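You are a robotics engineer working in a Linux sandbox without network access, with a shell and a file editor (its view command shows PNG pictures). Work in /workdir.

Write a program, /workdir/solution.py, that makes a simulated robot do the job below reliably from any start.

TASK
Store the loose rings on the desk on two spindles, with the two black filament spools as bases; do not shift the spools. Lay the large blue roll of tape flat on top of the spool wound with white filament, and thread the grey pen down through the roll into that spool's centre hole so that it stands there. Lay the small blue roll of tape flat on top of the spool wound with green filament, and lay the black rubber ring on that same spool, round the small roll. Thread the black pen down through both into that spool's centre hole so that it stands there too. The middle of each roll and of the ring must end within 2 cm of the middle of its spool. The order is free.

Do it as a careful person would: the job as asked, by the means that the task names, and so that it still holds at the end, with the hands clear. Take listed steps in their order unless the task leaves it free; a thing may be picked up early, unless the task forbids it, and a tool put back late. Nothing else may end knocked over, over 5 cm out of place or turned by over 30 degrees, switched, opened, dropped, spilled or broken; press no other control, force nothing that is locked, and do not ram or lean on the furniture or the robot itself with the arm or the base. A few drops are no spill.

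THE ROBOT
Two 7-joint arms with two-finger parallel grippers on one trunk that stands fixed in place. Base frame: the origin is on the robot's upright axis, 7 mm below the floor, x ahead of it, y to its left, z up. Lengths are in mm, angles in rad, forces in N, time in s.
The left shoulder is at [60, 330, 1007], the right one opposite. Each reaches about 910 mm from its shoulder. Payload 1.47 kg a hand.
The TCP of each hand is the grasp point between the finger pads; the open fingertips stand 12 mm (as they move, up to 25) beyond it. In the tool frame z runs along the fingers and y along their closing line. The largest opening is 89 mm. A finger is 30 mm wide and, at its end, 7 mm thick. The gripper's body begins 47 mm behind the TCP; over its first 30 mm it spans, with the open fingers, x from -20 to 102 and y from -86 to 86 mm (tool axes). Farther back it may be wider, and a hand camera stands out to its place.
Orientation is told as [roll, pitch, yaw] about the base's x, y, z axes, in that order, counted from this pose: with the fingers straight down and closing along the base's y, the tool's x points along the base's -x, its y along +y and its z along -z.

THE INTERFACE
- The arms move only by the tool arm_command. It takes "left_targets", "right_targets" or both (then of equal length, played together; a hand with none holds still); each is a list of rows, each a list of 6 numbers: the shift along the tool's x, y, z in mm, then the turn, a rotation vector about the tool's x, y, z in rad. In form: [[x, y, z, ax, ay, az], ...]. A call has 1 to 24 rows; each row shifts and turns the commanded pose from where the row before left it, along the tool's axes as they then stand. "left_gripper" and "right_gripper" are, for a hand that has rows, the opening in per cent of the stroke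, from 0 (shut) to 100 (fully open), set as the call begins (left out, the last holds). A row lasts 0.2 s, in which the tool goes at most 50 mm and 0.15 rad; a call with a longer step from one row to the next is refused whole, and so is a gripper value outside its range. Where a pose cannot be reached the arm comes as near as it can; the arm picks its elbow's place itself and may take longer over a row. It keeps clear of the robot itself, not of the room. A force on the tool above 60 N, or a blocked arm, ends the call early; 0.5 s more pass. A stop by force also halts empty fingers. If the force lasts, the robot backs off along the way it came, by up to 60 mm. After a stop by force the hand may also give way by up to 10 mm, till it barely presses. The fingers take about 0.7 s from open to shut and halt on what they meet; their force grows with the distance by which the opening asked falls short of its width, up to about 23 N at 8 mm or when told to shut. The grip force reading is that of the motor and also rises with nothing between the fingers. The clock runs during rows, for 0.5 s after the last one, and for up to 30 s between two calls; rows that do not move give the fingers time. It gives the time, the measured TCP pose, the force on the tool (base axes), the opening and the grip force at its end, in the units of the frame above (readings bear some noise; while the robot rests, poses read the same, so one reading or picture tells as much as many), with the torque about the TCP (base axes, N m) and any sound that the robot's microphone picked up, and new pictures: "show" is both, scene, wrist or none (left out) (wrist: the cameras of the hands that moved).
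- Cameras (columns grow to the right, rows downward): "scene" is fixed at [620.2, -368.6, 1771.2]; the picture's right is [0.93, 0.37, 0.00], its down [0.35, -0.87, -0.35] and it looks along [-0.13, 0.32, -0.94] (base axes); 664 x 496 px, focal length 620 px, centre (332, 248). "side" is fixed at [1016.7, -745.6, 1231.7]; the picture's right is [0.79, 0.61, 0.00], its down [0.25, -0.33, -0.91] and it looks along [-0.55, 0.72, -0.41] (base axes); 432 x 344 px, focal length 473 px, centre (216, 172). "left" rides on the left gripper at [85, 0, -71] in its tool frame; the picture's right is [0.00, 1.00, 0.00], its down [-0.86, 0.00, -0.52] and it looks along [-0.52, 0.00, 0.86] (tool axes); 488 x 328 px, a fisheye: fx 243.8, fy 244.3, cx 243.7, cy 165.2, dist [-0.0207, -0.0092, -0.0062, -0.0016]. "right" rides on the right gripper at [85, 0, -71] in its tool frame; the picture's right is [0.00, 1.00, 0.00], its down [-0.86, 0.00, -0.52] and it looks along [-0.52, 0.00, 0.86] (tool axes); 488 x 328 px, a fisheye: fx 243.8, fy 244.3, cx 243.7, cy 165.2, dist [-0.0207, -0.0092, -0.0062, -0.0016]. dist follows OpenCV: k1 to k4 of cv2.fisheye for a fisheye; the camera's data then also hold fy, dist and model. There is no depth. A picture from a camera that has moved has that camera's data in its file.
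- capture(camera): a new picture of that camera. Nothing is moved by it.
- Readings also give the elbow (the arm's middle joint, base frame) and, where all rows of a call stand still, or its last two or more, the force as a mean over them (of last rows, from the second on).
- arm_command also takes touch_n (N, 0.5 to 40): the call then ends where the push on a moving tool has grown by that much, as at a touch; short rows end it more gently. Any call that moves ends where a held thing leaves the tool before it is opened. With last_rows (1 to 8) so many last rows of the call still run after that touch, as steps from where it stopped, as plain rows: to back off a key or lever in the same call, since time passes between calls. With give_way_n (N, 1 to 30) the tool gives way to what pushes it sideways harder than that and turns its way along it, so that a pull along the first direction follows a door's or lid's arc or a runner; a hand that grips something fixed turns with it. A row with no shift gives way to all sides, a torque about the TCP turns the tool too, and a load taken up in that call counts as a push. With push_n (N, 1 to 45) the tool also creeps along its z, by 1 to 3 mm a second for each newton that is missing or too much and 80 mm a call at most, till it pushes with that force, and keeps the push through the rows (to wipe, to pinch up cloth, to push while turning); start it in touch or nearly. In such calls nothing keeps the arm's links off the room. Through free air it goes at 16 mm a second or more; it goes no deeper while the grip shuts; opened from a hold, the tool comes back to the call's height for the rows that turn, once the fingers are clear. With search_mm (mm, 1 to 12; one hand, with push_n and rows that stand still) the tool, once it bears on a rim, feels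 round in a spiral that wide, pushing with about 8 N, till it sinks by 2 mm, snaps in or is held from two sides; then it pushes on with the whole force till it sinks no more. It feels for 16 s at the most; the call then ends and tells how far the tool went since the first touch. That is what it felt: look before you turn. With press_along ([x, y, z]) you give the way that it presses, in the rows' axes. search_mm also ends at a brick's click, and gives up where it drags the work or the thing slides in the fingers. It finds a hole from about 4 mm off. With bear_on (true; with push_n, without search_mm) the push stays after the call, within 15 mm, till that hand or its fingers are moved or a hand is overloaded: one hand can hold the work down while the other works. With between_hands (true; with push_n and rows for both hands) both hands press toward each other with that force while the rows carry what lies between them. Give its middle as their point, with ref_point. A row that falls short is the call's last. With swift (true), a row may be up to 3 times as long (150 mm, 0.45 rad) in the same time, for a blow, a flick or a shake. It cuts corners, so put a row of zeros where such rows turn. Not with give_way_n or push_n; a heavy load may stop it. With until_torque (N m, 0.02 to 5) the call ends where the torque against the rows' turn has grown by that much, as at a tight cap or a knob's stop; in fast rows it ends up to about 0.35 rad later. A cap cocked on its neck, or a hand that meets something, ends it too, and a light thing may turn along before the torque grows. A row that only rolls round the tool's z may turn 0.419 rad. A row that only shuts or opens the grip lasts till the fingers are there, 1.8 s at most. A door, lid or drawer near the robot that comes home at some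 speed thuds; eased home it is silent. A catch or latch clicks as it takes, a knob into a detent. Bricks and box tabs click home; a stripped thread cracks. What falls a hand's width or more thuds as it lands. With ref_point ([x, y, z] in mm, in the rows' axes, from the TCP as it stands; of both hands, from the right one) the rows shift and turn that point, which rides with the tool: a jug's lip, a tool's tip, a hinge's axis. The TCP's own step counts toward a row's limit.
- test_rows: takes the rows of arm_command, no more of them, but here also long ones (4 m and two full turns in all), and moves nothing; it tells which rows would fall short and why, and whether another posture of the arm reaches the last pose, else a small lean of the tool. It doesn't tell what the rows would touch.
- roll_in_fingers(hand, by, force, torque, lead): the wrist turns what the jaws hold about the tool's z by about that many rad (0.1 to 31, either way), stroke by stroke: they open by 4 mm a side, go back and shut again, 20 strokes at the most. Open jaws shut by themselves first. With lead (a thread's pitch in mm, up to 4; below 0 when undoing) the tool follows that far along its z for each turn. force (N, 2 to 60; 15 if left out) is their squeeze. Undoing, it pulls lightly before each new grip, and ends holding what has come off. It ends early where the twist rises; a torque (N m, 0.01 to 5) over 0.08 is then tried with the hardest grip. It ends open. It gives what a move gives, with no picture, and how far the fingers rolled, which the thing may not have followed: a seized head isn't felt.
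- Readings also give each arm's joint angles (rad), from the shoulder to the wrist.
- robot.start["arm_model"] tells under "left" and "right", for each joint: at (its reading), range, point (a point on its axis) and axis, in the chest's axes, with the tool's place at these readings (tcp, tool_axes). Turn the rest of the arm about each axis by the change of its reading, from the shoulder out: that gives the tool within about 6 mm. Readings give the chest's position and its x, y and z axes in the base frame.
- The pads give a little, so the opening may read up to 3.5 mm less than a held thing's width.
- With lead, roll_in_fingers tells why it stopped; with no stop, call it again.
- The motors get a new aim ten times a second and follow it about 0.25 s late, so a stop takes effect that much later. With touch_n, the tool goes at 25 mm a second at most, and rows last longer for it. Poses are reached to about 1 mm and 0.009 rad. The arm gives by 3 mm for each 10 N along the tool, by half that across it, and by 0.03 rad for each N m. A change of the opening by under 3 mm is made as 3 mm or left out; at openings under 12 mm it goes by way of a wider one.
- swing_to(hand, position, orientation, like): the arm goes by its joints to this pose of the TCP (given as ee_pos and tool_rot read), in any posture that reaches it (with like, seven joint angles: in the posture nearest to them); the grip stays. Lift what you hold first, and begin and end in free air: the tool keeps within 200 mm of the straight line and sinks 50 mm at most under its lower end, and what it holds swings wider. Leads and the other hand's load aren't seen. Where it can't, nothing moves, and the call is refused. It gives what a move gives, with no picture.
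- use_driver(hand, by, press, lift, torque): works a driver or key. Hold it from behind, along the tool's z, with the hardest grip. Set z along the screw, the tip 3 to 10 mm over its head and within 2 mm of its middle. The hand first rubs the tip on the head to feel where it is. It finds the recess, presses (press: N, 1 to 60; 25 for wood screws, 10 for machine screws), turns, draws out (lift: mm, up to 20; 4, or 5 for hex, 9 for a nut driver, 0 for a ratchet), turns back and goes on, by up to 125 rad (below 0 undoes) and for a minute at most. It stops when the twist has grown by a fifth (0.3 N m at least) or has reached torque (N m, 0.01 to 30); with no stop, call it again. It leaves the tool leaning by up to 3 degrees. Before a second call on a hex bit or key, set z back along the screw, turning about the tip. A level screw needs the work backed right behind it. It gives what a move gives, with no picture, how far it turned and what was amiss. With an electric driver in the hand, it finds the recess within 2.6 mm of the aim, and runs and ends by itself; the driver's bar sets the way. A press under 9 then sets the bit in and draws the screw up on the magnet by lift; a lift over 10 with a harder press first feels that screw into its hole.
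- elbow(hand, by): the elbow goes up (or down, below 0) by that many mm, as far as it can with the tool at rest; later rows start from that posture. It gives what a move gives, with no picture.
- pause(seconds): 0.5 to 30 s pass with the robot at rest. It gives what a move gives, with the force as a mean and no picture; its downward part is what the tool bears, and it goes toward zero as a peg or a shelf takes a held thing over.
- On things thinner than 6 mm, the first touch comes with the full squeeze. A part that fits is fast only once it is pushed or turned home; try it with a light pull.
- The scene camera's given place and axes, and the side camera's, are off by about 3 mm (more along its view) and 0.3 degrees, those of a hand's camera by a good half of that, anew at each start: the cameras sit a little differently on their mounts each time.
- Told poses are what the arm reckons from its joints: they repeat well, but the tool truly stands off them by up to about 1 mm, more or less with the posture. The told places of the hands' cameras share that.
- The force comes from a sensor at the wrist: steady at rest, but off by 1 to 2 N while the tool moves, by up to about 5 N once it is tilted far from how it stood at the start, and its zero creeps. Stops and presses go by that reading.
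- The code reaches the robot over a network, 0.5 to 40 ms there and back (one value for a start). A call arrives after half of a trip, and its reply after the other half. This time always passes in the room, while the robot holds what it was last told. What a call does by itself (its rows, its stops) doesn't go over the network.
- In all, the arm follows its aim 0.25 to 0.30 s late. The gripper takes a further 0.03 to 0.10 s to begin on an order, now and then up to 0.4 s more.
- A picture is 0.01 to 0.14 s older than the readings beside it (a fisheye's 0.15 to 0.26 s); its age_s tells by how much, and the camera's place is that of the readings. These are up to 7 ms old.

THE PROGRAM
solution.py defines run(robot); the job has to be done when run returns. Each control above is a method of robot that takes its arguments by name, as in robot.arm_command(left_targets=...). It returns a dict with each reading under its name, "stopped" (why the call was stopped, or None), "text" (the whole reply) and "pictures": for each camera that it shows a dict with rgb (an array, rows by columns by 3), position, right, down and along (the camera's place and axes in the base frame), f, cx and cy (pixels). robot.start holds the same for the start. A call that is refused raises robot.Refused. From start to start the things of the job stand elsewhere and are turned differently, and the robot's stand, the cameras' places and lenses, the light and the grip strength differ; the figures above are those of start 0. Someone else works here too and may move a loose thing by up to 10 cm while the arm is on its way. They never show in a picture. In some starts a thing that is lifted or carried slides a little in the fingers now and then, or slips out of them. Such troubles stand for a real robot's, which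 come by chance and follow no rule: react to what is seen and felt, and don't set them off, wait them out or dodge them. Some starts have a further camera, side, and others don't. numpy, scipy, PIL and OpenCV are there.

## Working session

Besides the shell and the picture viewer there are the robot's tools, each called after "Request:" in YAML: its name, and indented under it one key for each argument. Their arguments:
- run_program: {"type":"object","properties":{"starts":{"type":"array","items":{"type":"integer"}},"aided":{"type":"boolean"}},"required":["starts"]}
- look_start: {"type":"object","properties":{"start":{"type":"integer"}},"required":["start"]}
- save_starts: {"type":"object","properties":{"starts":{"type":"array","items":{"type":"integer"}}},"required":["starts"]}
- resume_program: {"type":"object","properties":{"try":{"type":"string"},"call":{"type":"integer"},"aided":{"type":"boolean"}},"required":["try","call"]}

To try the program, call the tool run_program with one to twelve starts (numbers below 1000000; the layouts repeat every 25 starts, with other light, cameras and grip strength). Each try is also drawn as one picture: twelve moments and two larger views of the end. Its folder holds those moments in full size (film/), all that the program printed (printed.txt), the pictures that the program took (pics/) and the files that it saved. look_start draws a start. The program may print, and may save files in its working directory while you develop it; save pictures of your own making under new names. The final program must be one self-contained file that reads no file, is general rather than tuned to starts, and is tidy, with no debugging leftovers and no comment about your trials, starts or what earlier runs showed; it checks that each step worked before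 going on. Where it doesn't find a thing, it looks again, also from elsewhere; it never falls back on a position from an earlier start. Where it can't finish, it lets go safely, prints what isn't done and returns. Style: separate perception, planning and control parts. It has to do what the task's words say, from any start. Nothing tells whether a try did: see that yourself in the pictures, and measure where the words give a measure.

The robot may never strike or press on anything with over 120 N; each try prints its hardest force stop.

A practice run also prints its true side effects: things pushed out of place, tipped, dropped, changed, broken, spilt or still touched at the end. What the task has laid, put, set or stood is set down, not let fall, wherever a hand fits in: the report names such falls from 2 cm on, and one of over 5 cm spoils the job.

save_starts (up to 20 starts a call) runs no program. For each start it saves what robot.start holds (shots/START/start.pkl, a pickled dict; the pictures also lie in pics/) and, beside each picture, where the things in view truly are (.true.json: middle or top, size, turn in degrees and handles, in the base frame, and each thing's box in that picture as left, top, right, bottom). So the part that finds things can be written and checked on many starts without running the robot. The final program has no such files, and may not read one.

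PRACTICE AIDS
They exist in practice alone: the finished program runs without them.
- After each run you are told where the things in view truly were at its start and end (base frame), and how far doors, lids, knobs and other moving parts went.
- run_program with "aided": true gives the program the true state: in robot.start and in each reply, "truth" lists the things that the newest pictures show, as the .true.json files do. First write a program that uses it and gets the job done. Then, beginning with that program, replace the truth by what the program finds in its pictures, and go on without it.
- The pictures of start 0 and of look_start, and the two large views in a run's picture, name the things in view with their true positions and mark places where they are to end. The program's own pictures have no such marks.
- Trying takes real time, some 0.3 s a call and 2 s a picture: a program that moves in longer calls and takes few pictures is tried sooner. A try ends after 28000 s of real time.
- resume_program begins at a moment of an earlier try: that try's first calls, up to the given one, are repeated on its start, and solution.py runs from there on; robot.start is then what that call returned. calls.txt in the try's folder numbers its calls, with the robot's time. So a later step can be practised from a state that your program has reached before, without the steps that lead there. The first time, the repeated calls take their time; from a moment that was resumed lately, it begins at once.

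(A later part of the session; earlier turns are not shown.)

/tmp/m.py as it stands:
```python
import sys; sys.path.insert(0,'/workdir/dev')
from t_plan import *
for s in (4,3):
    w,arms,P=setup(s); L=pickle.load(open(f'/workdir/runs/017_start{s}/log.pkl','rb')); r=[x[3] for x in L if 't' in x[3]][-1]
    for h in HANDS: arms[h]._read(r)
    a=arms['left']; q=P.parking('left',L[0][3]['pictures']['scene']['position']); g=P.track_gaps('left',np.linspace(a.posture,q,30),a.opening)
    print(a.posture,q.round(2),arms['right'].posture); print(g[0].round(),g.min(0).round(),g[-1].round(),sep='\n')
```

View /workdir/runs/050_start218/film.png

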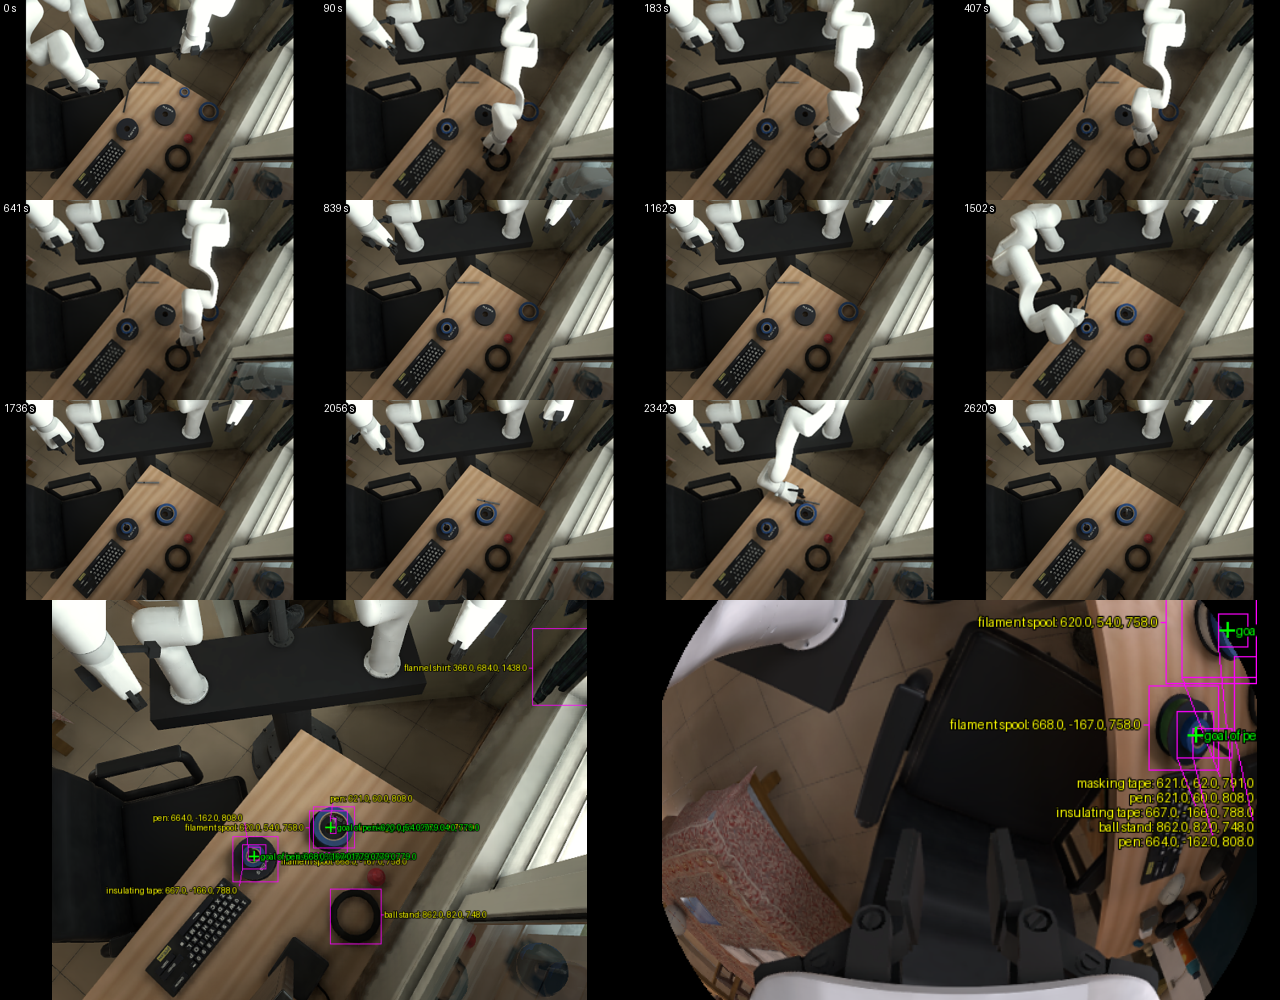

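```bash
cd /workdir && cat src/0_model.py
```

```text
"""Stores two rolls of tape and a rubber ring on two filament spools, with a pen as each spindle.

The parts, in order: the model of the workplace, perception, planning, control and the job.
Lengths are in mm and angles in rad; a pose is a 4 x 4 matrix in the base frame.
"""
from contextlib import suppress
from dataclasses import dataclass, field, replace
from functools import lru_cache
from itertools import product

import cv2
import numpy as np
from scipy import ndimage
from scipy.spatial.distance import cdist
from scipy.spatial.transform import Rotation

# ======================================================================================
# Model of the workplace
# ======================================================================================

HANDS = ("left", "right")
UP = np.array([0.0, 0.0, 1.0])
LEVEL = np.array([1.0, 1.0, 0.0])
TCP = np.zeros(3)
FINGERS_DOWN = np.diag([-1.0, 1.0, -1.0])
FULL_OPENING = 89.0
FINGER_WIDTH = 30.0
CAMERA_PLACE = np.array([85.0, 0.0, -71.0])


@dataclass(frozen=True)
class Shape:
    """A round body: the radii of its bore and its outside, its length, its edges' radius."""
    inner: float
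    outer: float
    length: float
    rounding: float = 0.0


WHITE_SPOOL, GREEN_SPOOL = "white spool", "green spool"
LARGE_ROLL, SMALL_ROLL, RING = "large roll", "small roll", "rubber ring"
GREY_PEN, BLACK_PEN, TOY = "grey pen", "black pen", "red toy"
SPOOLS = (WHITE_SPOOL, GREEN_SPOOL)
ROLLS = (LARGE_ROLL, SMALL_ROLL)
PENS = (GREY_PEN, BLACK_PEN)
SPOOL_SHAPE = Shape(15.5, 59.5, 40.0)
PEN_SHAPE = Shape(0.0, 4.6, 140.0)
SHAPES = {
    WHITE_SPOOL: SPOOL_SHAPE, GREEN_SPOOL: SPOOL_SHAPE, GREY_PEN: PEN_SHAPE, BLACK_PEN: PEN_SHAPE,
    LARGE_ROLL: Shape(38.0, 56.0, 25.0), SMALL_ROLL: Shape(17.0, 31.0, 19.0),
    RING: Shape(49.4, 68.6, 19.2, 9.6), TOY: Shape(0.0, 30.0, 54.0),
}
# What goes on which spool, in working order: the pens come last, as they stand in the way.
BASE_OF = {SMALL_ROLL: GREEN_SPOOL, RING: GREEN_SPOOL, LARGE_ROLL: WHITE_SPOOL,
           BLACK_PEN: GREEN_SPOOL, GREY_PEN: WHITE_SPOOL}
CENTRED = 15.0
SPINDLE_PLAY = 28.0
# A ring that has tipped off a spool comes to rest about this far out and at this slant.
HANGING_OFFSET, HANGING_SLANT = 38.0, 0.58
# The share by which a grip shortens the rubber ring along the closing line.
RING_SQUASH = 0.08

USUAL_DESK_HEIGHT = 740.0
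DESK_DEPTH = 550.0
WORK_AREA_LENGTH = 500.0
# Keep-out boxes round the fittings, in the frame of the desk as it is found in the pictures:
# along the desk from its free end, forward from its back edge, up from its top.
KEEP_OUT = {
    "wall": ((-3000, -3000, -800), (3000, -12, 2000)),
    "clothes": ((-3000, -100, 150), (-240, 45, 2000)),
    "keyboard": ((508, 335, 0), (850, 475, 20)),
    "computer": ((512, 70, 0), (670, 210, 55)),
    "monitor": ((580, 110, 50), (1300, 230, 520)),
    "chair back": ((520, 780, -800), (1400, 1500, 400)),
}


class Setback(Exception):
    """A step did not work out; the job looks again and may try anew."""


class Slip(Setback):
    """A thing has left the fingers or no longer sits well in them."""


def unit(vectors):
    return vectors / np.maximum(np.linalg.norm(vectors, axis=-1, keepdims=True), 1e-9)


def turn(axis, angle):
    """The rotation matrix about a unit axis; several angles give several matrices."""
    x, y, z = axis
    cross = np.array([[0.0, -z, y], [z, 0.0, -x], [-y, x, 0.0]])
    angle = np.asarray(angle, float)[..., None, None]
    return np.eye(3) + np.sin(angle) * cross + (1 - np.cos(angle)) * (cross @ cross)


def angle_between(a, b):
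    return float(np.arccos(np.clip(a @ b, -1.0, 1.0)))


def least_turn(a, b):
    """The smallest rotation that lays one axis along another, whichever way they point."""
    b = b if a @ b >= 0 else -b
    return turn(unit(np.cross(a, b)), angle_between(a, b))


def level_distance(a, b):
    return np.linalg.norm((a - b) * LEVEL, axis=-1)


def across(axis):
    """Two unit vectors that are square to the axis and to each other."""
    first = unit(np.cross(axis, [0.0, 1.0, 0.0] if abs(axis[2]) > 0.7 else UP))
    return first, np.cross(axis, first)


def spokes(axis, count):
    """Unit vectors spread evenly round an axis."""
    first, second = across(axis)
    angles = np.arange(count)[:, None] * 2 * np.pi / count
    return np.cos(angles) * first + np.sin(angles) * second


def make_pose(rotation, position):
    pose = np.zeros(np.shape(rotation)[:-2] + (4, 4))
    pose[..., :3, :3], pose[..., :3, 3], pose[..., 3, 3] = rotation, position, 1.0
    return pose


def shifted(pose, shift):
    return make_pose(pose[..., :3, :3], pose[..., :3, 3] + shift)


def apply(pose, points):
    """Carries points (N x 3) out of a pose's frame; several poses give several sets."""
    return points @ np.swapaxes(pose[..., :3, :3], -1, -2) + pose[..., None, :3, 3]


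def pose_step(start, end):
    """The shift and the rotation vector that lead from one pose to another, in the first's axes."""
    step = np.linalg.inv(start) @ end
    return step[:3, 3], Rotation.from_matrix(step[:3, :3]).as_rotvec()


def straight_line(start, end, stride, twist, pivot=TCP, eased=False):
    """Poses from start (left out) to end, in steps of at most stride mm of the pivot and twist rad."""
    to_pivot, from_pivot = make_pose(np.eye(3), pivot), make_pose(np.eye(3), -pivot)
    shift, spin = pose_step(start @ to_pivot, end @ to_pivot)
    steps = max(np.linalg.norm(shift) / stride, np.linalg.norm(spin) / twist)
    rows = np.arange(max(1, int(np.ceil(steps))) + 2 * eased) + 1
    paces = np.minimum(np.minimum(rows, rows[::-1]), 3 if eased else 1)
    share = np.cumsum(paces)[:, None] / paces.sum()
    return start @ to_pivot @ make_pose(Rotation.from_rotvec(share * spin).as_matrix(), share * shift) @ from_pivot


@dataclass(frozen=True, eq=False)
class Thing:
    """A thing at a place. A held or standing pen's axis points from its foot to its head."""
    name: str
    centre: np.ndarray
    axis: np.ndarray

    @property
    def shape(self):
        return SHAPES[self.name]

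    @property
    def top(self):
        return self.centre + self.axis * self.shape.length / 2

    @property
    def foot(self):
        return self.centre - self.axis * self.shape.length / 2

    @property
    def tilt(self):
        return float(np.arccos(min(1.0, abs(self.axis[2]))))

    @property
    def is_upright_pen(self):
        return self.name in PENS and self.tilt < 0.75

    @property
    def is_leaning_pen(self):
        return self.is_upright_pen and self.tilt > 0.15

    def moved(self, pose):
        return Thing(self.name, pose[:3, :3] @ self.centre + pose[:3, 3], pose[:3, :3] @ self.axis)

    def laid_on(self, spot):
        """The thing lying flat with its middle over a spot."""
        if self.name in PENS:
            return Thing(self.name, spot + UP * self.shape.outer, unit(self.axis * LEVEL))
        return Thing(self.name, spot + UP * self.shape.length / 2, UP)

    def distance(self, points):
        """The distance of points from the surface, below zero inside."""
        shape, offset = self.shape, points - self.centre
        height = offset @ self.axis
        radius = np.sqrt(np.maximum(np.einsum("...i,...i", offset, offset) - height ** 2, 0.0))
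        sideways = radius - shape.outer
        if shape.inner:
            sideways = np.maximum(sideways, shape.inner - radius)
        a, b = sideways + shape.rounding, np.abs(height) - shape.length / 2 + shape.rounding
        outside = np.hypot(np.maximum(a, 0.0), np.maximum(b, 0.0))
        return outside + np.minimum(np.maximum(a, b), 0.0) - shape.rounding

    def balls(self):
        """Centres and radii of balls that fill the thing."""
        shape = self.shape
        if not shape.inner:
            return np.linspace(self.foot, self.top, 24), np.full(24, shape.outer)
        centres = self.centre + spokes(self.axis, 24) * (shape.inner + shape.outer) / 2
        return centres, np.full(24, shape.length / 2)

    def takes_place_of(self, others, within=6.0):
        return any((other.distance(self.balls()[0]) < within).mean() > 0.4 for other in others)

    def gap(self, other):
        centres, radii = self.balls()
        return (other.distance(centres) - radii).min()

    def rests_on(self, spool):
        """Whether it is on top of a spool; a ring has to lie flat there."""
        is_over = level_distance(self.centre, spool.centre) < spool.shape.outer and self.centre[2] > spool.top[2]
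        return is_over and (self.name in PENS or self.tilt < 0.1)


@dataclass
class Desk:
    """The desk top: the back corner of its free end, and its axes (rows: along, forward, up)."""
    corner: np.ndarray
    axes: np.ndarray

    @property
    def height(self):
        return self.corner[2]

    def from_base(self, points):
        return (points - self.corner) @ self.axes.T

    def to_base(self, points):
        return np.asarray(points, float) @ self.axes + self.corner

    def inset(self, points):
        """How far inside the top's edges points lie."""
        along, forward, _ = np.moveaxis(self.from_base(points), -1, 0)
        return np.minimum(along, np.minimum(forward, DESK_DEPTH - forward))

    def distance(self, points):
        return points[..., 2] - self.height

    def below(self, point):
        return point * LEVEL + UP * self.height

    def fitting_distances(self, points):
        """How far outside each of the keep-out boxes points lie."""
        local = self.from_base(points)
        for low, high in KEEP_OUT.values():
            along, forward, up = np.moveaxis(np.maximum(np.subtract(low, local), np.subtract(local, high)), -1, 0)
            yield np.maximum(np.maximum(along, forward), up)

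    def bears(self, thing):
        """Whether a thing lies flat on the desk, rather than on or against another thing."""
        return thing.name in SPOOLS or thing.centre[2] < thing.laid_on(self.corner).centre[2] + 3.5

    def quarters(self):
        """The middles of the work area's quarters."""
        shares = np.array([0.25, 0.75])
        return self.to_base(list(product(shares * WORK_AREA_LENGTH, shares * DESK_DEPTH, [0.0])))


@dataclass
class World:
    """What is known of the workplace at the moment; a thing that is held or lost is not in it."""
    desk: Desk
    things: dict = field(default_factory=dict)

    def note(self, thing):
        self.things[thing.name] = thing

    def forget(self, name):
        self.things.pop(name, None)

    def others(self, *names):
        return [thing for name, thing in self.things.items() if name not in names]

    def set_desk_height(self, height):
        rise = UP * (height - self.desk.height)
        self.desk.corner = self.desk.corner + rise
        for thing in self.others():
            self.note(replace(thing, centre=thing.centre + rise))

    def goal(self, name):
        """The thing as it is to end."""
        spool = self.things[BASE_OF[name]]
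        rest = spool.foot if name in PENS else spool.top
        return Thing(name, rest + UP * SHAPES[name].length / 2, UP)

    def spindle_poses(self, name):
        """The ways in which a pen can rest in its spool's hole: upright, or leaning on the highest narrow rim."""
        spool = self.things[BASE_OF[name]]
        rim = max(thing.top[2] for thing in self.stack(spool.name) if thing.name in (spool.name, SMALL_ROLL))
        slants = SPINDLE_PLAY * spokes(UP, 16)
        axes = unit(UP * (rim - spool.foot[2]) + slants)
        centres = spool.foot + (UP * PEN_SHAPE.outer - slants + axes * PEN_SHAPE.length) / 2
        return [self.goal(name), *(Thing(name, centre, axis) for centre, axis in zip(centres, axes))]

    def hanging_poses(self):
        """The ways in which the rubber ring can hang off its spool, with its low side on the desk."""
        shape, sides = SHAPES[RING], spokes(UP, 10)
        height = shape.rounding + np.sin(HANGING_SLANT) * (shape.inner + shape.outer) / 2
        centres = self.things[BASE_OF[RING]].foot + UP * height + HANGING_OFFSET * sides
        return [Thing(RING, centre, unit(UP + np.tan(HANGING_SLANT) * side)) for centre, side in zip(centres, sides)]

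    def stack(self, spool):
        """A spool and what is on it."""
        return [self.things[spool], *(thing for thing in self.others(spool) if thing.rests_on(self.things[spool]))]

    def base_under(self, thing):
        """The name of the spool that a thing rests on, or None."""
        return next((spool.name for spool in self.others() if spool.name in SPOOLS and thing.rests_on(spool)), None)

    def surface(self, spots):
        """Spots on the desk, each raised onto the flat thing that covers it."""
        heights = [np.where(thing.distance(spots * LEVEL + thing.centre * UP) < 0.0, thing.top[2], self.desk.height)
                   for thing in self.others(RING, TOY, *PENS)]
        return spots * LEVEL + UP * np.max(heights, 0)[..., None]

    def could_have_fallen_so(self, thing):
        """Whether a thing's middle is over what it touches, and it is neither sunk in that nor merely its twin."""
        others = self.others(thing.name)
        twins = [other for other in others if other.shape == thing.shape]
        centres, radii = thing.balls()
        contacts = centres[np.min([support.distance(centres) for support in (self.desk, *others)], 0) < radii + 8.0]
        is_borne = len(contacts) > 0 and ((contacts - thing.centre) @ spokes(UP, 16).T).max(0).min() > -12.0
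        is_sunk = thing.gap(self.desk) < -8.0 or thing.takes_place_of(others, 1.5)
        return is_borne and not is_sunk and not thing.takes_place_of(twins)

    def is_stored(self, name):
        thing, spool = self.things.get(name), self.things.get(BASE_OF[name])
        if not (thing and spool):
            return False
        if name in PENS:
            return thing.is_upright_pen and thing.distance(spool.top) < spool.shape.inner
        return thing.rests_on(spool) and level_distance(thing.centre, spool.centre) < CENTRED


def fingertip_reach(opening):
    """How far the fingertips stand beyond the TCP: they swing on links of 55 mm."""
    return float(np.sqrt(55.0 ** 2 - (opening / 2 - 9.0) ** 2) - 30.0)


@lru_cache(maxsize=None)
def hand_balls(opening):
    """The hand's outline in the tool frame: centres, radii, and which belong to the fingers."""
    half, tip = opening / 2, fingertip_reach(opening)
    profile = ((0, 0), (7, 0), (7, 6), (12, 12), (12, 22), (13, 33), (16, 45))
    fingers = [(x, side * (half + out), tip - back, 0.0)
               for side, x, (out, back) in product((-1, 1), np.linspace(-15, 15, 5), profile)]
    knuckles = ((half + 20, tip - 55), (half + 28, tip - 62), (48 + 0.34 * opening, -34 - 0.32 * opening))
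    rest = [(x, side * y, z, 8.0) for side, x, (y, z) in product((-1, 1), (-6, 6), knuckles)]
    for z, depth in zip(np.linspace(-57, -141, 7), np.linspace(19, 29, 7)):
        rest += [(x, y, z, 11.0) for x, y in product((-depth, depth), np.linspace(-42, 42, 7))]
        rest += [(0.0, y, z, 12.0) for y in (-42, 0, 42)]
    rest += [(-54, y, z, 7.0) for y, z in product((-12, 0, 12), np.linspace(-80, -116, 4))]
    rest += [(92, 0, -81, 21.0), (70, 0, -95, 10.0), (52, 0, -107, 10.0)]
    rest += [(0, 0, z, 52.0) for z in (-165, -205, -245)]
    balls = np.array(fingers + rest, float)
    return balls[:, :3], balls[:, 3], np.arange(len(balls)) < len(fingers)


def lowest_fingertip(pose, opening):
    centres, _, is_finger = hand_balls(opening)
    tips = apply(pose, centres[is_finger])
    return tips[tips[:, 2].argmin()]
```

```bash
cd /workdir && sed -n 1,330p src/1_perception.py
```

```text
# ======================================================================================
# Perception
# ======================================================================================

# Tones are mixes of log red, green and blue: lightness, warmth and greenness.
TONE_MIX = np.array([[1 / 3, 1 / 3, 1 / 3], [1.0, 0.0, -1.0], [-0.5, 1.0, -0.5]], np.float32)
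FISHEYE_FIELD = 1.0
CORE_THICKNESS = 3.0
MAP_CELL = 2.0
FAINT, LIKELY, FAIR, SURE = 0.45, 0.6, 0.68, 0.88
SPINDLE_IN_SIGHT = 8.0
BLACK_SHADE = -0.42


def ramp(values, low, high):
    return np.clip((values - low) / (high - low), 0.0, 1.0)


def sample(image, pixels):
    """The image's values at pixels (N x 2 or M x N x 2), zero outside it."""
    grid = pixels.reshape(-1, *pixels.shape[-2:]).astype(np.float32)
    return cv2.remap(image, grid, None, cv2.INTER_LINEAR).reshape(pixels.shape[:-1] + image.shape[2:])


class View:
    """A picture and its camera."""

    def __init__(self, picture):
        self.eye = np.array(picture["position"], float)
        self.axes = np.array([picture["right"], picture["down"], picture["along"]], float)
        self.focal = np.array([picture["f"], picture.get("fy", picture["f"])])
        self.middle = np.array([picture["cx"], picture["cy"]])
        self.distortion = [*picture["dist"][::-1], 1.0] if picture.get("model") == "fisheye" else None
        rgb = picture["rgb"].astype(np.float32)
        self.tones = np.log(cv2.GaussianBlur(rgb, (0, 0), 0.8) + 6.0) @ TONE_MIX.T
        self.usable = self._usable_part(rgb.shape[:2])
        self.coarse_edges, self.fine_edges = (self._edge_tensor(rgb, blur) for blur in (1.8, 0.9))

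    def _usable_part(self, size):
        usable = np.pad(np.ones(np.subtract(size, 4), np.float32), 2)
        if self.distortion:
            offsets = (np.moveaxis(np.indices(size)[::-1], 0, -1) - self.middle) / self.focal
            usable[np.linalg.norm(offsets, axis=-1) > np.polyval(self.distortion, FISHEYE_FIELD)] = 0.0
        return usable

    def _edge_tensor(self, rgb, blur):
        """Products of the colours' slopes (xx, xy, yy), in units of the picture's grain."""
        down, right = np.gradient(np.log(cv2.GaussianBlur(rgb, (0, 0), blur) + 40.0), axis=(0, 1))
        slopes = [slope @ (TONE_MIX.T * np.float32([1.0, 0.9, 0.6])) for slope in (right, down)]
        tensor = np.stack([(slopes[i] * slopes[j]).sum(-1) for i, j in ((0, 0), (0, 1), (1, 1))], -1)
        grain = np.median((tensor[..., 0] + tensor[..., 2])[self.usable > 0])
        return tensor / np.float32(max(grain, (0.005 / blur) ** 2))

    def project(self, points):
        local = (points - self.eye) @ self.axes.T
        if self.distortion:
            radius = np.maximum(np.hypot(local[..., 0], local[..., 1]), 1e-6)
            angle = np.minimum(np.arctan2(radius, local[..., 2]), 1.3)
            scale = angle * np.polyval(self.distortion, angle ** 2) / radius
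        else:
            scale = 1 / np.maximum(local[..., 2], 1.0)
        return local[..., :2] * scale[..., None] * self.focal + self.middle

    def shows(self, points, things=()):
        """Which points are in the picture and not hidden behind one of the things."""
        shown = sample(self.usable, self.project(points)) > 0.99
        if things:
            rays = points + np.geomspace(2.0, 170.0, 30)[:, None, None] * unit(self.eye - points)
            for thing in things:
                shown &= thing.distance(rays).min(0) > -0.6
        return shown

    def normals(self, points, directions):
        """The normals, in the picture, of lines that run through the points in these directions."""
        return unit(self.project(points + directions) - self.project(points)) @ [[0, 1], [-1, 0]]

    def tones_at(self, points):
        return sample(self.tones, self.project(points))

    def edge_support(self, points, normals, coarse=False):
        """From 0 to 1, how clearly edges run through the points, square to the normals in the picture."""
        xx, xy, yy = np.moveaxis(sample(self.coarse_edges if coarse else self.fine_edges, self.project(points)), -1, 0)
        x, y = np.moveaxis(normals, -1, 0)
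        crosswise = np.maximum(xx * x * x + 2 * xy * x * y + yy * y * y, 0.0)
        strength = np.maximum(np.sqrt(crosswise) - np.sqrt(np.maximum(xx + yy - crosswise, 0.0)), 0.0)
        return strength / (strength + 5.0)


class HandCamera:
    """Makes views of a hand camera's pictures, in which the fingertips tell how it sits on its mount."""

    # The ends of a fingertip's edges: across the finger, outward from its pad, forward from its end.
    FINGERTIP_EDGES = np.array([
        [(15, 2.8, -1.7), (15, 6.2, -1.7)], [(15, 7.2, -2), (15, 7.2, -17)],
        [(15, 8, -19.5), (15, 10, -19.5)], [(15, 10.9, -22), (15, 10.9, -38)],
        [(-12, 0, -2), (12, 0, -2)], [(-14.2, 0, -4), (-14.2, 0, -30)]])

    def __init__(self):
        self.offsets = []

    def view(self, picture, tool_pose, opening):
        view = View(picture)
        offset, support = self._offset(view, tool_pose, opening)
        if support > 0.38:
            self.offsets.append(offset)
        if self.offsets:
            view.eye += tool_pose[:3, :3] @ np.median(self.offsets, 0)
        self._leave_out_hand(view, tool_pose, opening)
        return view

    def _offset(self, view, tool_pose, opening):
        """The camera's offset from its told place, in the tool frame, and how well the picture bears it out."""
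        edges = self.FINGERTIP_EDGES + [0.0, opening / 2, fingertip_reach(opening)]
        starts, ends = np.moveaxis(apply(tool_pose, np.concatenate([edges, edges * [1, -1, 1]])), 1, 0)
        points = np.concatenate(np.linspace(starts, ends, 6))
        normals = view.normals(points, np.tile(unit(ends - starts), (6, 1)))
        best = np.zeros(3)
        for step in (1.2, 0.3):
            trials = best + step * np.array(list(product(range(-5, 6), repeat=3)))
            support = view.edge_support(points - (trials @ tool_pose[:3, :3].T)[:, None], normals, step > 1).mean(1)
            best = trials[np.argmax(support - 0.0005 * (trials ** 2).sum(1))]
        return best, support.max()

    @staticmethod
    def _leave_out_hand(view, tool_pose, opening):
        centres, radii, is_finger = hand_balls(round(opening))
        for side in (-1, 1):
            own = (side * centres[:, 1] >= 0) & (centres[:, 2] > CAMERA_PLACE[2] + 5.0)
            for part in (own & is_finger, own & (centres[:, 2] < 0.0)):
                rim = centres[part, None] + radii[part, None, None] * spokes(UP, 8)
                pixels = view.project(apply(tool_pose, rim.reshape(-1, 3)))
                cv2.fillConvexPoly(view.usable, cv2.convexHull(pixels.round().astype(np.int32)), 0.0)
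        view.usable = cv2.erode(view.usable, np.ones((7, 7)))


def find_desk(view, height):
    """The desk is warmer and lighter than its surroundings, along two long edges and its free end."""
    ahead, leftward = np.meshgrid(np.arange(-200.0, 1400.0, 3.0), np.arange(-1100.0, 1100.0, 3.0), indexing="ij")
    points = np.dstack([ahead, leftward, np.full(ahead.shape, height)])
    woodiness = ndimage.gaussian_filter(view.tones_at(points) @ [0.3, 1.05, -0.7], 1.0)
    slopes = np.dstack(np.gradient(woodiness))
    steepness = np.linalg.norm(slopes, axis=-1)
    chosen = (steepness > 0.012) & ndimage.binary_erosion(view.shows(points), iterations=4)
    places, inward = points[chosen][:, :2], slopes[chosen] / (steepness[chosen, None] + 0.015)
    offsets = np.arange(-1800.0, 1800.0, 2.0)

    def votes(normal, sign=1.0, among=True):
        weights = np.clip(sign * inward @ normal, 0.0, 1.0) ** 4 * among
        counts = np.bincount(((places @ normal - offsets[0]) / 2.0 + 0.5).astype(int), weights, len(offsets))
        return np.sqrt(ndimage.gaussian_filter1d(counts, 1.2))

    def frame(heading):
        along = np.array([np.cos(heading), np.sin(heading)])
        forward = np.array([along[1], -along[0]])
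        front_votes = np.roll(ndimage.maximum_filter1d(votes(forward, -1.0), 15), -int(DESK_DEPTH / 2.0))
        sides = votes(forward) * front_votes
        back = offsets[sides.argmax()]
        inset = DESK_DEPTH / 2 - np.abs(places @ forward - back - DESK_DEPTH / 2)
        ends = votes(along, among=inset > 0)
        end = offsets[ends.argmax()]
        edge_run = (places @ along - end)[(np.abs(inset) < 12) & (np.abs(inward @ forward) > 0.6)]
        stops_there = (np.abs(edge_run - 150) < 150).sum() / ((np.abs(edge_run) < 300).sum() + 1)
        desk = Desk(np.r_[along * end + forward * back, height], np.array([[*along, 0.0], [*forward, 0.0], UP]))
        return sides.max() * ends.max() * stops_there, desk

    rough = max(np.radians(np.arange(0.0, 360.0, 0.8)), key=lambda heading: frame(heading)[0])
    return max(map(frame, rough + np.radians(np.arange(-0.8, 0.9, 0.2))), key=lambda found: found[0])[1]


def map_points(desk, height):
    """The points of a level grid over the work area and its surroundings."""
    along, forward = np.meshgrid(np.arange(-90.0, WORK_AREA_LENGTH + 190.0, MAP_CELL),
                                 np.arange(-90.0, DESK_DEPTH + 90.0, MAP_CELL), indexing="ij")
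    return desk.to_base(np.dstack([along, forward, np.full(along.shape, height)]))


def peaks(desk, scores, points, count):
    """The cells of a map, over the work area, that score highest, each higher than those round it."""
    in_area = (desk.inset(points) > -8.0) & (desk.from_base(points)[..., 0] < WORK_AREA_LENGTH + 60.0)
    in_area &= np.min(list(desk.fitting_distances(points)), 0) > 0.0
    scores = ndimage.gaussian_filter(scores, 0.7) * in_area
    cells = np.argwhere((scores > 0.25) & (scores == ndimage.maximum_filter(scores, 11)))
    return sorted(map(tuple, cells), key=lambda cell: -scores[cell])[:count]


def outline(thing, eye):
    """Points on a thing's edges as they appear from the eye, and the edges' directions there."""
    shape = thing.shape
    if thing.name in PENS:
        side = unit(np.cross(thing.axis, eye - thing.centre))
        towards = np.cross(side, thing.axis)
        points = [np.linspace(thing.foot, thing.top, 36) + sign * shape.outer * side for sign in (-1, 1)]
        for end in (thing.foot, thing.top):
            bulge = -np.sign((eye - end) @ (end - thing.centre)) * 0.55 * shape.outer * towards
            points.append(end + bulge + np.linspace(-2.0, 2.0, 6)[:, None] * side)
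        return np.concatenate(points), np.repeat([thing.axis, side], [72, 12], axis=0)
    outward = spokes(thing.axis, 48)
    tangents = np.cross(thing.axis, outward)
    if shape.rounding:
        core = thing.centre + outward * (shape.inner + shape.outer) / 2
        circles = [core + sign * shape.rounding * unit(np.cross(tangents, eye - core)) for sign in (-1, 1)]
    else:
        bore = shape.inner + CORE_THICKNESS * (thing.name in ROLLS)
        circles = [thing.top + shape.outer * outward, thing.foot + shape.outer * outward, thing.top + bore * outward]
    return np.concatenate(circles), np.tile(tangents, (len(circles), 1))


def face(thing, eye):
    """Points well within a thing's outline, on the surface that is turned to the eye."""
    shape = thing.shape
    if thing.name in PENS:
        side = unit(np.cross(thing.axis, eye - thing.centre))
        return np.linspace(thing.foot, thing.top, 38)[1:-1] + shape.outer * np.cross(side, thing.axis)
    circle = spokes(thing.axis, 36) * (shape.inner + shape.outer + CORE_THICKNESS * (thing.name in ROLLS)) / 2
    if shape.rounding:
        return thing.centre + circle + shape.rounding * unit(eye - thing.centre - circle)
    return thing.top + circle


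@dataclass(frozen=True)
class Sighting:
    """A thing as a picture shows it: the shares of it that are in view, that have edges, that have its colour."""
    thing: Thing
    motion: np.ndarray
    in_view: float
    edges: float
    colour: float

    @property
    def quality(self):
        return self.edges * ramp(self.colour, -0.2, 0.6) * min(1.0, self.in_view / 0.4)


def fit(sights, things, shift, twist=(0.0, 0.0, 0.0), frame=None, hiding=(), squash=0.0):
    """Moves the things as one until their outlines lie on the pictures' edges.

    Shift and twist say how far off they may be along and about the frame's axes, squash by what
    share they may be shortened along its y. The search draws motions at random, each round
    from the spread of the best ones of the round before.
    """
    frame = make_pose(np.eye(3), things[0].centre) if frame is None else frame
    leeway, random = np.r_[shift, twist, squash / 2], np.random.default_rng(0)

    def motion(steps, rigid=False):
        steps = steps * leeway
        local = make_pose(Rotation.from_rotvec(steps[..., 3:6]).as_matrix(), steps[..., :3])
        if not rigid:
            local[..., 1, :] *= 1.0 - squash - steps[..., 6:]
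        return frame @ local @ np.linalg.inv(frame)

    mean, trials = np.zeros(7), random.standard_normal((900, 7)) * (leeway > 0)
    for stage in range(12):
        current = motion(mean, rigid=True)
        moved, changes = [thing.moved(current) for thing in things], motion(trials) @ np.linalg.inv(current)
        support, colours = map(np.hstack, zip(*(sight.evidence(moved, hiding, changes, stage < 3) for sight in sights)))
        if support.shape[1] < 12 or not colours.size:
            return Sighting(moved[0], current, 0.0, 0.0, 0.0)
        best = trials[np.argsort(0.003 * (trials ** 2).sum(1) - support.mean(1) - 0.25 * colours.mean(1))[:20]]
        mean = best.mean(0)
        trials = np.r_[[mean], best, mean + 0.3 * random.standard_normal((200, 20)) @ (best - mean)]
    return Sighting(moved[0], current, support.shape[1] / 84, ramp(support[0], 0.15, 0.35).mean(), colours[0].mean())


def refit(sights, things, leeway, hiding, rise=1.5):
    """Fits things that rest where they are thought to, give or take the leeway."""
    thing = things[0]
    twist = 0.008 * leeway if thing.name in PENS else 0.0
    sighting = fit(sights, things, (leeway, leeway, rise), (0.0, 0.0, twist), hiding=hiding)
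    settling = make_pose(np.eye(3), UP * (thing.centre - sighting.thing.centre))
    return replace(sighting, thing=sighting.thing.moved(settling), motion=settling @ sighting.motion)


def fit_perched(guess, sight, sights, known):
    """Fits a thing that one of the sights shows where the guess lies, but that may lie higher and at a slant."""
    thing = refit([sight], [guess], 3.0, ()).thing
    thing = replace(thing, centre=thing.centre + 35.0 * unit(sight.view.eye - thing.centre))
    for slide, rise, lean, hiding in ((0.3, 28.0, 0.35, ()), (1.5, 9.0, 0.15, ()), (1.5, 3.0, 0.04, known)):
        ray = unit(sight.view.eye - thing.centre)
        if thing.name in PENS:
            side = unit(np.cross(ray, thing.axis))
            axes = (thing.axis, side, np.cross(thing.axis, side))
            shift, twist = (3.0 if hiding else 25.0, slide, rise), (0.0, lean, slide / 70)
        else:
            axes = (*across(ray), ray)
            shift, twist = (rise / 3, rise / 3, rise), (lean, lean, 0.0)
        sighting = fit(sights, [thing], shift, twist, make_pose(np.transpose(axes), thing.centre), hiding)
        thing = sighting.thing
    return sighting


class Sight:
    """Finds and measures things in one view, telling their colours by the desk's."""

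    def __init__(self, view, desk):
        self.view, self.desk = view, desk
        spots = desk.to_base(list(product(np.arange(20, 1100, 12), np.arange(20, DESK_DEPTH - 20, 12), [0])))
        wood = view.tones_at(spots)[view.shows(spots)]
        if len(wood) < 10:
            raise Setback("the desk is not in view")
        light, warmth, green = np.moveaxis(view.tones - np.median(wood[wood[:, 1] >= np.median(wood[:, 1])], 0), -1, 0)
        self.blue = ramp(-warmth, 0.6, 0.85)
        self.red = ramp(np.maximum(warmth, warmth / 2 - green), 0.2, 0.4)
        darkness = np.maximum(ndimage.grey_closing(light, 13), 0.0) - light
        self.drab = np.maximum(ramp(-warmth, 0.15, 0.33), ramp(darkness, 0.5, 0.9)) * ramp(warmth, -1.15, -0.9)
        self.unlike_wood = -warmth - 0.35 * light

    def _colour_map(self, name):
        return self.blue if name in ROLLS else self.red if name == TOY else self.drab

    def evidence(self, things, hiding, motions, coarse):
        """For each motion of the things, the support for the edges that show and the match of their faces' colours."""
        view, hiding = self.view, [*things, *hiding]
        points, directions = map(np.concatenate, zip(*(outline(thing, view.eye) for thing in things)))
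        support = view.edge_support(apply(motions, points), view.normals(points, directions), coarse)
        colours = []
        for thing in things:
            spots = face(thing, view.eye)
            matches = sample(self._colour_map(thing.name), view.project(apply(motions, spots)))
            colours.append(matches[:, view.shows(spots, hiding)])
        return support[:, view.shows(points, hiding)], np.hstack(colours)

    def guesses(self, name):
        return self._pen_guesses(name) if name in PENS else self._round_guesses(name)

    def search(self, name, known):
        """Sightings of what may be a thing that lies on the desk, clear of the known ones."""
        sightings = [refit([self], [guess], 7.0 if name in SPOOLS else 4.0, known)
                     for guess in self.guesses(name) if not guess.takes_place_of(known)]
        return [sighting for sighting in sightings if not sighting.thing.takes_place_of(known)]
```

```bash
cd /workdir && sed -n 330,600p src/1_perception.py; ls runs/050_start218/pics | head -20; cat runs/050_start218/pics/003_scene.json
```

```text
    def toy(self):
        return next(iter(self._round_guesses(TOY)), None)

    def _plan_view(self, image, height):
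        """The points of a level map, the image there, and where that is known."""
        points = map_points(self.desk, height)
        return points, sample(image, self.view.project(points)), self.view.shows(points)

    def _round_guesses(self, name, count=4):
        """Places where a round thing may lie flat on the desk."""
        shape = SHAPES[name]
        widest = shape.length / 2 if name in (RING, TOY) else shape.length
        points, colour, known = self._plan_view(self._colour_map(name), widest)
        steps = np.arange(-40, 41) * MAP_CELL
        radius = np.hypot(*np.meshgrid(steps, steps))
        bore = 0.0 if name in SPOOLS else shape.inner
        body = (radius >= bore) & (radius <= shape.outer)
        margin = ~body & (radius >= bore - 10.0) & (radius <= shape.outer + 10.0)
        template = body / body.sum() - 0.8 * margin / margin.sum()
        scores = cv2.filter2D(np.where(known, colour, 0.3).astype(np.float32), -1, template)
        return [Thing(name, points[cell] + UP * (shape.length / 2 - widest), UP)
                for cell in peaks(self.desk, scores, points, count)]

    def _pen_guesses(self, name, count=8):
        """Places where a pen may lie on the desk: stripes that stand out from both their sides."""
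        points, image, known = self._plan_view(self.unlike_wood, PEN_SHAPE.outer)
        drab = sample(self.drab, self.view.project(points))
        known = ndimage.binary_erosion(known, iterations=4)
        known &= self.desk.from_base(points)[..., 1] > 6.0
        doubt = np.where(known & (self.desk.inset(points) > 8.0), 0.0, 0.25).astype(np.float32)
        cells = np.moveaxis(np.indices(image.shape)[::-1], 0, -1)
        offsets = np.moveaxis(np.indices((73, 73)) - 36, 0, -1) * MAP_CELL
        headings, scores = np.radians(np.arange(0, 180, 3)), []
        for heading in headings:
            along, side = np.array([[np.cos(heading), np.sin(heading)], [-np.sin(heading), np.cos(heading)]])
            flanks = [sample(image, cells + sign * side[::-1] * 9.0 / MAP_CELL) for sign in (-1, 1)]
            contrast = np.maximum(image - np.maximum(*flanks), (np.minimum(*flanks) - image) * drab)
            line = ramp(-np.abs(offsets @ side), -2.5, 0.0) * (np.abs(offsets @ along) < PEN_SHAPE.length / 2)
            scores.append(cv2.filter2D(np.maximum(ramp(contrast, 0.04, 0.28) * known, doubt), -1, line / line.sum()))
        best = headings[np.argmax(scores, 0)]
        return [Thing(name, points[cell], np.array([np.cos(best[cell]), np.sin(best[cell]), 0.0]) @ self.desk.axes)
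                for cell in peaks(self.desk, np.max(scores, 0) - 0.1, points, count)]

    def _pen_marks(self, spots, axes):
        """How much pen shows per mm at spots on these axes.

        A piece counts where it has an edge on both sides; blue or wood in its place counts against it.
        """
        view = self.view
        flanks, normals = np.cross(axes, unit(view.eye - spots)), view.normals(spots, axes)
        side = PEN_SHAPE.outer * unit(flanks)
        edges = np.minimum(view.edge_support(spots - side, normals), view.edge_support(spots + side, normals))
        pixels = view.project(spots)
        marks = (ramp(edges, 0.15, 0.35) - 2.0 * (1.0 - sample(self.drab, pixels))) * sample(view.usable, pixels)
        return marks * np.linalg.norm(flanks, axis=-1)

    def standing_pen_scores(self, feet):
        """For each point of a map, how much speaks for a pen that stands on its end there."""
        return np.mean([self._pen_marks(feet + UP * height, UP) for height in np.linspace(10.0, 130.0, 9)], 0)

    def head_length(self, pen):
        """The length of a pen's upper half that clearly shows."""
        return PEN_SHAPE.length / 2 * float(self._pen_marks(np.linspace(pen.centre, pen.top, 25)[:-1], pen.axis).mean())

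    def spindle_length(self, spool):
        """The length of pen that clearly stands out of a spool's hole, however it leans."""
        side = unit(np.cross(UP, self.view.eye - spool.top))
        trials = np.array(list(product(np.linspace(-12, 12, 25), np.linspace(-0.5, 0.5, 71), (-0.3, 0.0, 0.3))))
        shift, sideways, forward = trials.T[..., None, None]
        axes = unit(UP + sideways * side + forward * np.cross(side, UP))
        spots = spool.top + shift * side + np.arange(15.0, 90.0, 3.0)[:, None] * axes
        return 3.0 * float(self._pen_marks(spots, axes).sum(1).max())

    def lightness(self, pen):
        """How light a pen is against the desk beside it, at the points along it that show."""
        spots = face(pen, self.view.eye)
        side = 11.0 * unit(np.cross(pen.axis, self.view.eye - pen.centre))
        beside = np.maximum(self.view.tones_at(spots + side), self.view.tones_at(spots - side))
        return (self.view.tones_at(spots) - beside)[self.view.shows(spots), 0]

    def greenness(self, spool):
        """How much greener than its flange a spool's winding is, on the side that faces the camera."""
        outward = spokes(UP, 120)
        outward = outward[outward @ unit((self.view.eye - spool.centre) * LEVEL) > 0.75]
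        spots = np.concatenate([spool.foot + 54.0 * outward + UP * height for height in range(6, 26, 2)])
        flange = self.view.tones_at(face(spool, self.view.eye))
        return float(np.percentile(self.view.tones_at(spots)[:, 2], 70) - np.median(flange[:, 2]))


def shade(pen, sights):
    """How light a pen is against the desk."""
    values = np.concatenate([sight.lightness(pen) for sight in sights])
    return np.percentile(values, 40) if len(values) else 0.0


class Tracker:
    """Keeps the world up to date with what the pictures show."""

    def __init__(self, world):
        self.world = world
        self.pen_shades = {}
        self.knows_spools = False

    def _accept(self, sighting, enough=FAIR):
        """Notes a sighting if it is good enough; less is asked of a thing that has no bare desk round it."""
        if sighting.quality < (enough if self.world.desk.bears(sighting.thing) else FAINT):
            return False
        self.world.note(sighting.thing)
        return True

    def confirm(self, sight, name, leeway=8.0):
        """Measures a thing where it is thought to be. Tells whether it is there."""
        world, thing = self.world, self.world.things[name]
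        is_spindle = name in PENS and world.is_stored(name)
        is_measurable, enough = thing.is_leaning_pen or not is_spindle, LIKELY if name in PENS else FAINT
        if is_measurable and self._accept(refit([sight], [thing], leeway, world.others(name)), enough):
            return True
        return is_spindle and sight.spindle_length(world.things[BASE_OF[name]]) > SPINDLE_IN_SIGHT

    def _hanging_sightings(self, sights):
        """Sightings of the rubber ring as it would hang off its spool."""
        hub, hiding = make_pose(np.eye(3), self.world.things[BASE_OF[RING]].top), self.world.others(RING)
        return [fit(sights, [guess], (4.0, 4.0, 1.0), (0.03, 0.03, 0.2), hub, hiding)
                for guess in self.world.hanging_poses()]

    def finds_hanging(self, sights, name):
        """Whether a thing is the rubber ring and has tipped off its spool; if so, that is noted.

        From one side both ways of lying can fit well, so the one that explains more outline wins.
        """
        world, thing = self.world, self.world.things[name]
        if name != RING or world.base_under(thing) != BASE_OF[RING]:
            return False
        flat = refit(sights, [thing], 8.0, world.others(name))
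        best = max([flat, *self._hanging_sightings(sights)], key=lambda sighting: sighting.quality * sighting.in_view)
        return best is not flat and self._accept(best)

    def _spindle_sightings(self, sights, name):
        """Sightings of a pen in its spool's hole that show enough of its length."""
        hole, hiding = make_pose(np.eye(3), self.world.things[BASE_OF[name]].centre), self.world.others(name)
        sightings = [fit(sights, [guess], (2.5, 2.5, 1.0), 0.06 * guess.is_leaning_pen * LEVEL, hole, hiding)
                     for guess in self.world.spindle_poses(name)]
        return [sighting for sighting in sightings
                if np.mean([sight.head_length(sighting.thing) for sight in sights]) > SPINDLE_IN_SIGHT]

    def measure_lean(self, sights, name):
        """Notes how a stored pen stands, from sights from several sides. Tells whether they clearly show it."""
        best = max(self._spindle_sightings(sights, name), default=None,
                   key=lambda sighting: sighting.quality - 0.1 * (sighting.thing.tilt > 0.0))
        return best is not None and self._accept(best)

    def confirm_stack(self, sight, spool, held=()):
        """Measures a spool with the rings on it. As these hide it, a small shift counts only if it is bare."""
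        stack = [thing for thing in self.world.stack(spool) if thing.name not in PENS]
        sighting = refit([sight], stack, 4.0, [*self.world.others(*(thing.name for thing in stack)), *held])
        shift = level_distance(sighting.thing.centre, stack[0].centre)
        if sighting.quality > FAIR and (len(stack) == 1 or shift > 7.0):
            for thing in stack:
                self.world.note(thing.moved(sighting.motion))
        return sighting

    def confirm_neighbours(self, sight, name):
        """Measures the loose things that lie near a thing."""
        centre = self.world.things[name].centre
        for thing in self.world.others(name, TOY, *SPOOLS):
            if thing.distance(centre) < 130.0 and not self.world.is_stored(thing.name):
                self.confirm(sight, thing.name, 5.0)

    def locate(self, sight, name):
        """Finds a thing where it was, or elsewhere on the desk. Tells whether it did."""
        known, last = self.world.others(name), self.world.things.get(name)
        sightings = [refit([sight], [last], 6.0, known)] if last else []
        if not last or (self.world.desk.bears(last) and sightings[0].quality < SURE):
            sightings += sight.search(name, known)
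        return self._take_best(sightings, sight)

    def pinpoint(self, sights, name, place):
        """Finds a thing however it lies or stands, in sights of a place from several sides. Tells whether it did."""
        world, known = self.world, self.world.others(name)
        guesses = [(guess, sight) for sight in sights for guess in sight.guesses(name)[:4]]
        sightings = [refit(sights, [guess], 6.0, known, rise=4.0) for guess, _ in guesses]
        if name == RING:
            guesses += [(world.goal(name), sight) for sight in sights]
            sightings += self._hanging_sightings(sights)
        if name not in SPOOLS:
            sightings += [fit_perched(guess, sight, sights, known) for guess, sight in guesses]
        if name in PENS:
            sightings += self._standing_sightings(sights, name) + self._spindle_sightings(sights, name)
        likely = [sighting for sighting in sightings if sighting.in_view > 1.9 and sighting.quality > LIKELY
                  and level_distance(sighting.thing.centre, place) < 240.0
                  and world.could_have_fallen_so(sighting.thing)]
        return self._take_best(likely, *sights)

    def _standing_sightings(self, sights, name):
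        """Sightings of what may be a pen that has landed on its end."""
        desk = self.world.desk
        feet = self.world.surface(map_points(desk, 0.0))
        scores = sum(sight.standing_pen_scores(feet) for sight in sights)
        guesses = [Thing(name, feet[cell] + UP * PEN_SHAPE.length / 2, UP) for cell in peaks(desk, scores, feet, 4)]
        return [refit(sights, [guess], 1.5, self.world.others(name)) for guess in guesses]

    def _take_best(self, sightings, *sights):
        """Notes the best of the sightings if it is good enough. Tells whether it was."""
        desk = self.world.desk
        best = max((sighting for sighting in sightings if not self._is_missing_twin(sighting.thing, sights)),
                   key=lambda sighting: sighting.quality, default=None)
        if best is None or not self._accept(best):
            return False
        if desk.bears(best.thing):
            self.world.note(best.thing.laid_on(desk.below(best.thing.centre)))
            if best.thing.name in PENS:
                self._tell_pens_apart(best.thing, sights)
        return True

    def _is_missing_twin(self, thing, sights):
        """Whether what lies on the desk has the shade of the other pen, while that one's place is not known."""
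        if thing.name not in PENS or any(other.name in PENS for other in self.world.others(thing.name)):
            return False
        return self.world.desk.bears(thing) and (shade(thing, sights) < BLACK_SHADE) != (thing.name == BLACK_PEN)

    def _tell_pens_apart(self, pen, sights):
        """Notes how light a pen is and, while both lie on the desk, makes the darker one the black pen."""
        shades, world = self.pen_shades, self.world
        shades[pen.name] = shade(pen, sights)
        lying = [thing for thing in world.others() if thing.name in shades and world.desk.bears(thing)]
        if len(lying) == 2 and shades[BLACK_PEN] > shades[GREY_PEN]:
            shades[BLACK_PEN], shades[GREY_PEN] = shades[GREY_PEN], shades[BLACK_PEN]
            for thing, twin in zip(lying, lying[::-1]):
                world.note(replace(thing, name=twin.name))

    def identify_spools(self, sights):
        """Takes the desk's height and the filaments' colours from a slanting sight of each spool."""
        rough = [self.world.things[name] for name in SPOOLS]
        sightings = [fit([sight], [spool], (6.0, 6.0, 6.0), hiding=self.world.others(spool.name))
                     for sight, spool in zip(sights, rough)]
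        if min(sighting.quality for sighting in sightings) < FAIR:
            raise Setback("the spools are not where they seemed to be")
        spools = [sighting.thing for sighting in sightings]
        shades = [sight.greenness(spool) for sight, spool in zip(sights, spools)]
        if np.ptp(shades) < 0.12:
            raise Setback("the spools look alike from here")
        self.world.set_desk_height(np.mean([spool.foot[2] for spool in spools]))
        for name, index in zip((WHITE_SPOOL, GREEN_SPOOL), np.argsort(shades)):
            self.world.note(self.world.things[name].laid_on(self.world.desk.below(spools[index].centre)))
        self.knows_spools = True

    def _stands_out(self, point, view):
        """Whether a point is in view with none of the things close behind it."""
        ray = point + np.arange(0.0, 200.0, 10.0)[:, None] * unit(point - view.eye)
        return view.shows(ray)[0] and all(thing.distance(ray).min() > 15.0 for thing in self.world.others())

    def seat(self, sight, held, tool_pose):
        """How a held thing sits in the fingers now, in the tool frame; the same one unless it clearly moved."""
        if held.name in PENS and not self._stands_out(held.moved(tool_pose).foot, sight.view):
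            return held
        shift, twist, clearly = (((0.0, 1.5, 0.0), (0.0, 0.1, 0.0), 3.3) if held.name in PENS
                                 else ((2.0, 1.5, 2.0), (0.03, 0.05, 0.03), 4.5))
        sighting = fit([sight], [held.moved(tool_pose)], shift, twist, tool_pose, self.world.others(held.name),
                       RING_SQUASH * (held.name == RING))
        seen = sighting.thing.moved(np.linalg.inv(tool_pose))
        swing = angle_between(seen.axis, held.axis)
        if sighting.quality < FAINT or swing > 0.3:
            raise Slip(f"the {held.name} is askew in the fingers")
        return seen if max(np.linalg.norm(seen.foot - held.foot), swing * held.shape.outer) > clearly else held


000_left.json
000_left.png
000_right.json
000_right.png
000_scene.json
000_scene.png
000_side.json
000_side.png
004_scene.json
004_scene.png
008_right.json
008_right.png
011_right.json
011_right.png
016_right.json
016_right.png
020_right.json
020_right.png
024_right.json
024_right.pngcat: runs/050_start218/pics/003_scene.json: No such file or directory
```

```bash
cd /workdir && cat runs/050_start218/pics/008_right.json; echo; ls dev; cat dev/m.py; ls runs/050_start218/pics | sed -n 1,60p | grep png | tr '\n' ' '
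```

```text
{"position": [493.0, -168.3, 968.8], "right": [0.0005, 1.0, -0.0007], "down": [0.5896, 0.0002, 0.8077], "along": [0.8077, -0.0009, -0.5896], "f": 243.8, "cx": 243.7, "cy": 165.2, "fy": 244.3, "dist": [-0.0207, -0.0092, -0.0062, -0.0016], "model": "fisheye", "age_s": 0.203}
base.py
build.sh
calls.py
camoff.pkl
common.py
data.py
desk.pkl
drop.py
e1.py
e2.py
e3.py
e4.py
e5.py
e6.py
e7.py
e8.py
ed.py
fake.py
final_v1.py
final_v2.py
final_v3.py
first.pkl
hang.py
kin0.py
lean.py
m.py
mk_first.py
mk_hang.py
moves.py
par.json
penlog.py
rec.py
res.py
ringgrip.py
ringlog.py
room0.py
set1.pkl
src_v2
src_v3
stand.py
stub_say.py
stubjob.py
t_cal.py
t_cal2.py
t_desk.py
t_first.py
t_hang.py
t_hang2.py
t_lean.py
t_light.py
t_oval.py
t_perch.py
t_pin.py
t_pin2.py
t_plan.py
t_pseat.py
t_ready.py
t_ring.py
t_scene.py
t_seat.py
t_seat3.py
t_seat4.py
t_seat5.py
t_spin.py
t_stand.py
t_stress.py
t_wood.py
t_wrist.py
tr.py
v.py
wob.py
import sys,glob,cv2,numpy as np
d=sys.argv[1]; ims=[]
for n in sys.argv[2:]:
    f=sorted(glob.glob(f'runs/{d}/pics/{int(n):03d}_*.png'))[0]
    im=cv2.imread(f); im=(255*(im/255.)**0.55).astype(np.uint8); im=cv2.resize(im,(634,426),interpolation=cv2.INTER_CUBIC)
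    cv2.putText(im,f.split('/')[-1],(5,18),0,.6,(0,255,255),1); ims.append(im)
while len(ims)%3: ims.append(ims[0]*0)
cv2.imwrite('/tmp/m.png',np.vstack([np.hstack(ims[i:i+3]) for i in range(0,len(ims),3)]))
000_left.png 000_right.png 000_scene.png 000_side.png 004_scene.png 008_right.png 011_right.png 016_right.png 020_right.png 024_right.png 030_right.png 035_right.png 045_right.png 052_left.png 055_left.png 064_left.png 067_left.png 076_left.png 079_left.png 088_left.png 091_left.png 1004_right.png 1007_right.png 100_left.png 1011_scene.png 1014_left.png 1017_left.png 1020_left.png 1023_left.png 1026_left.png 
```

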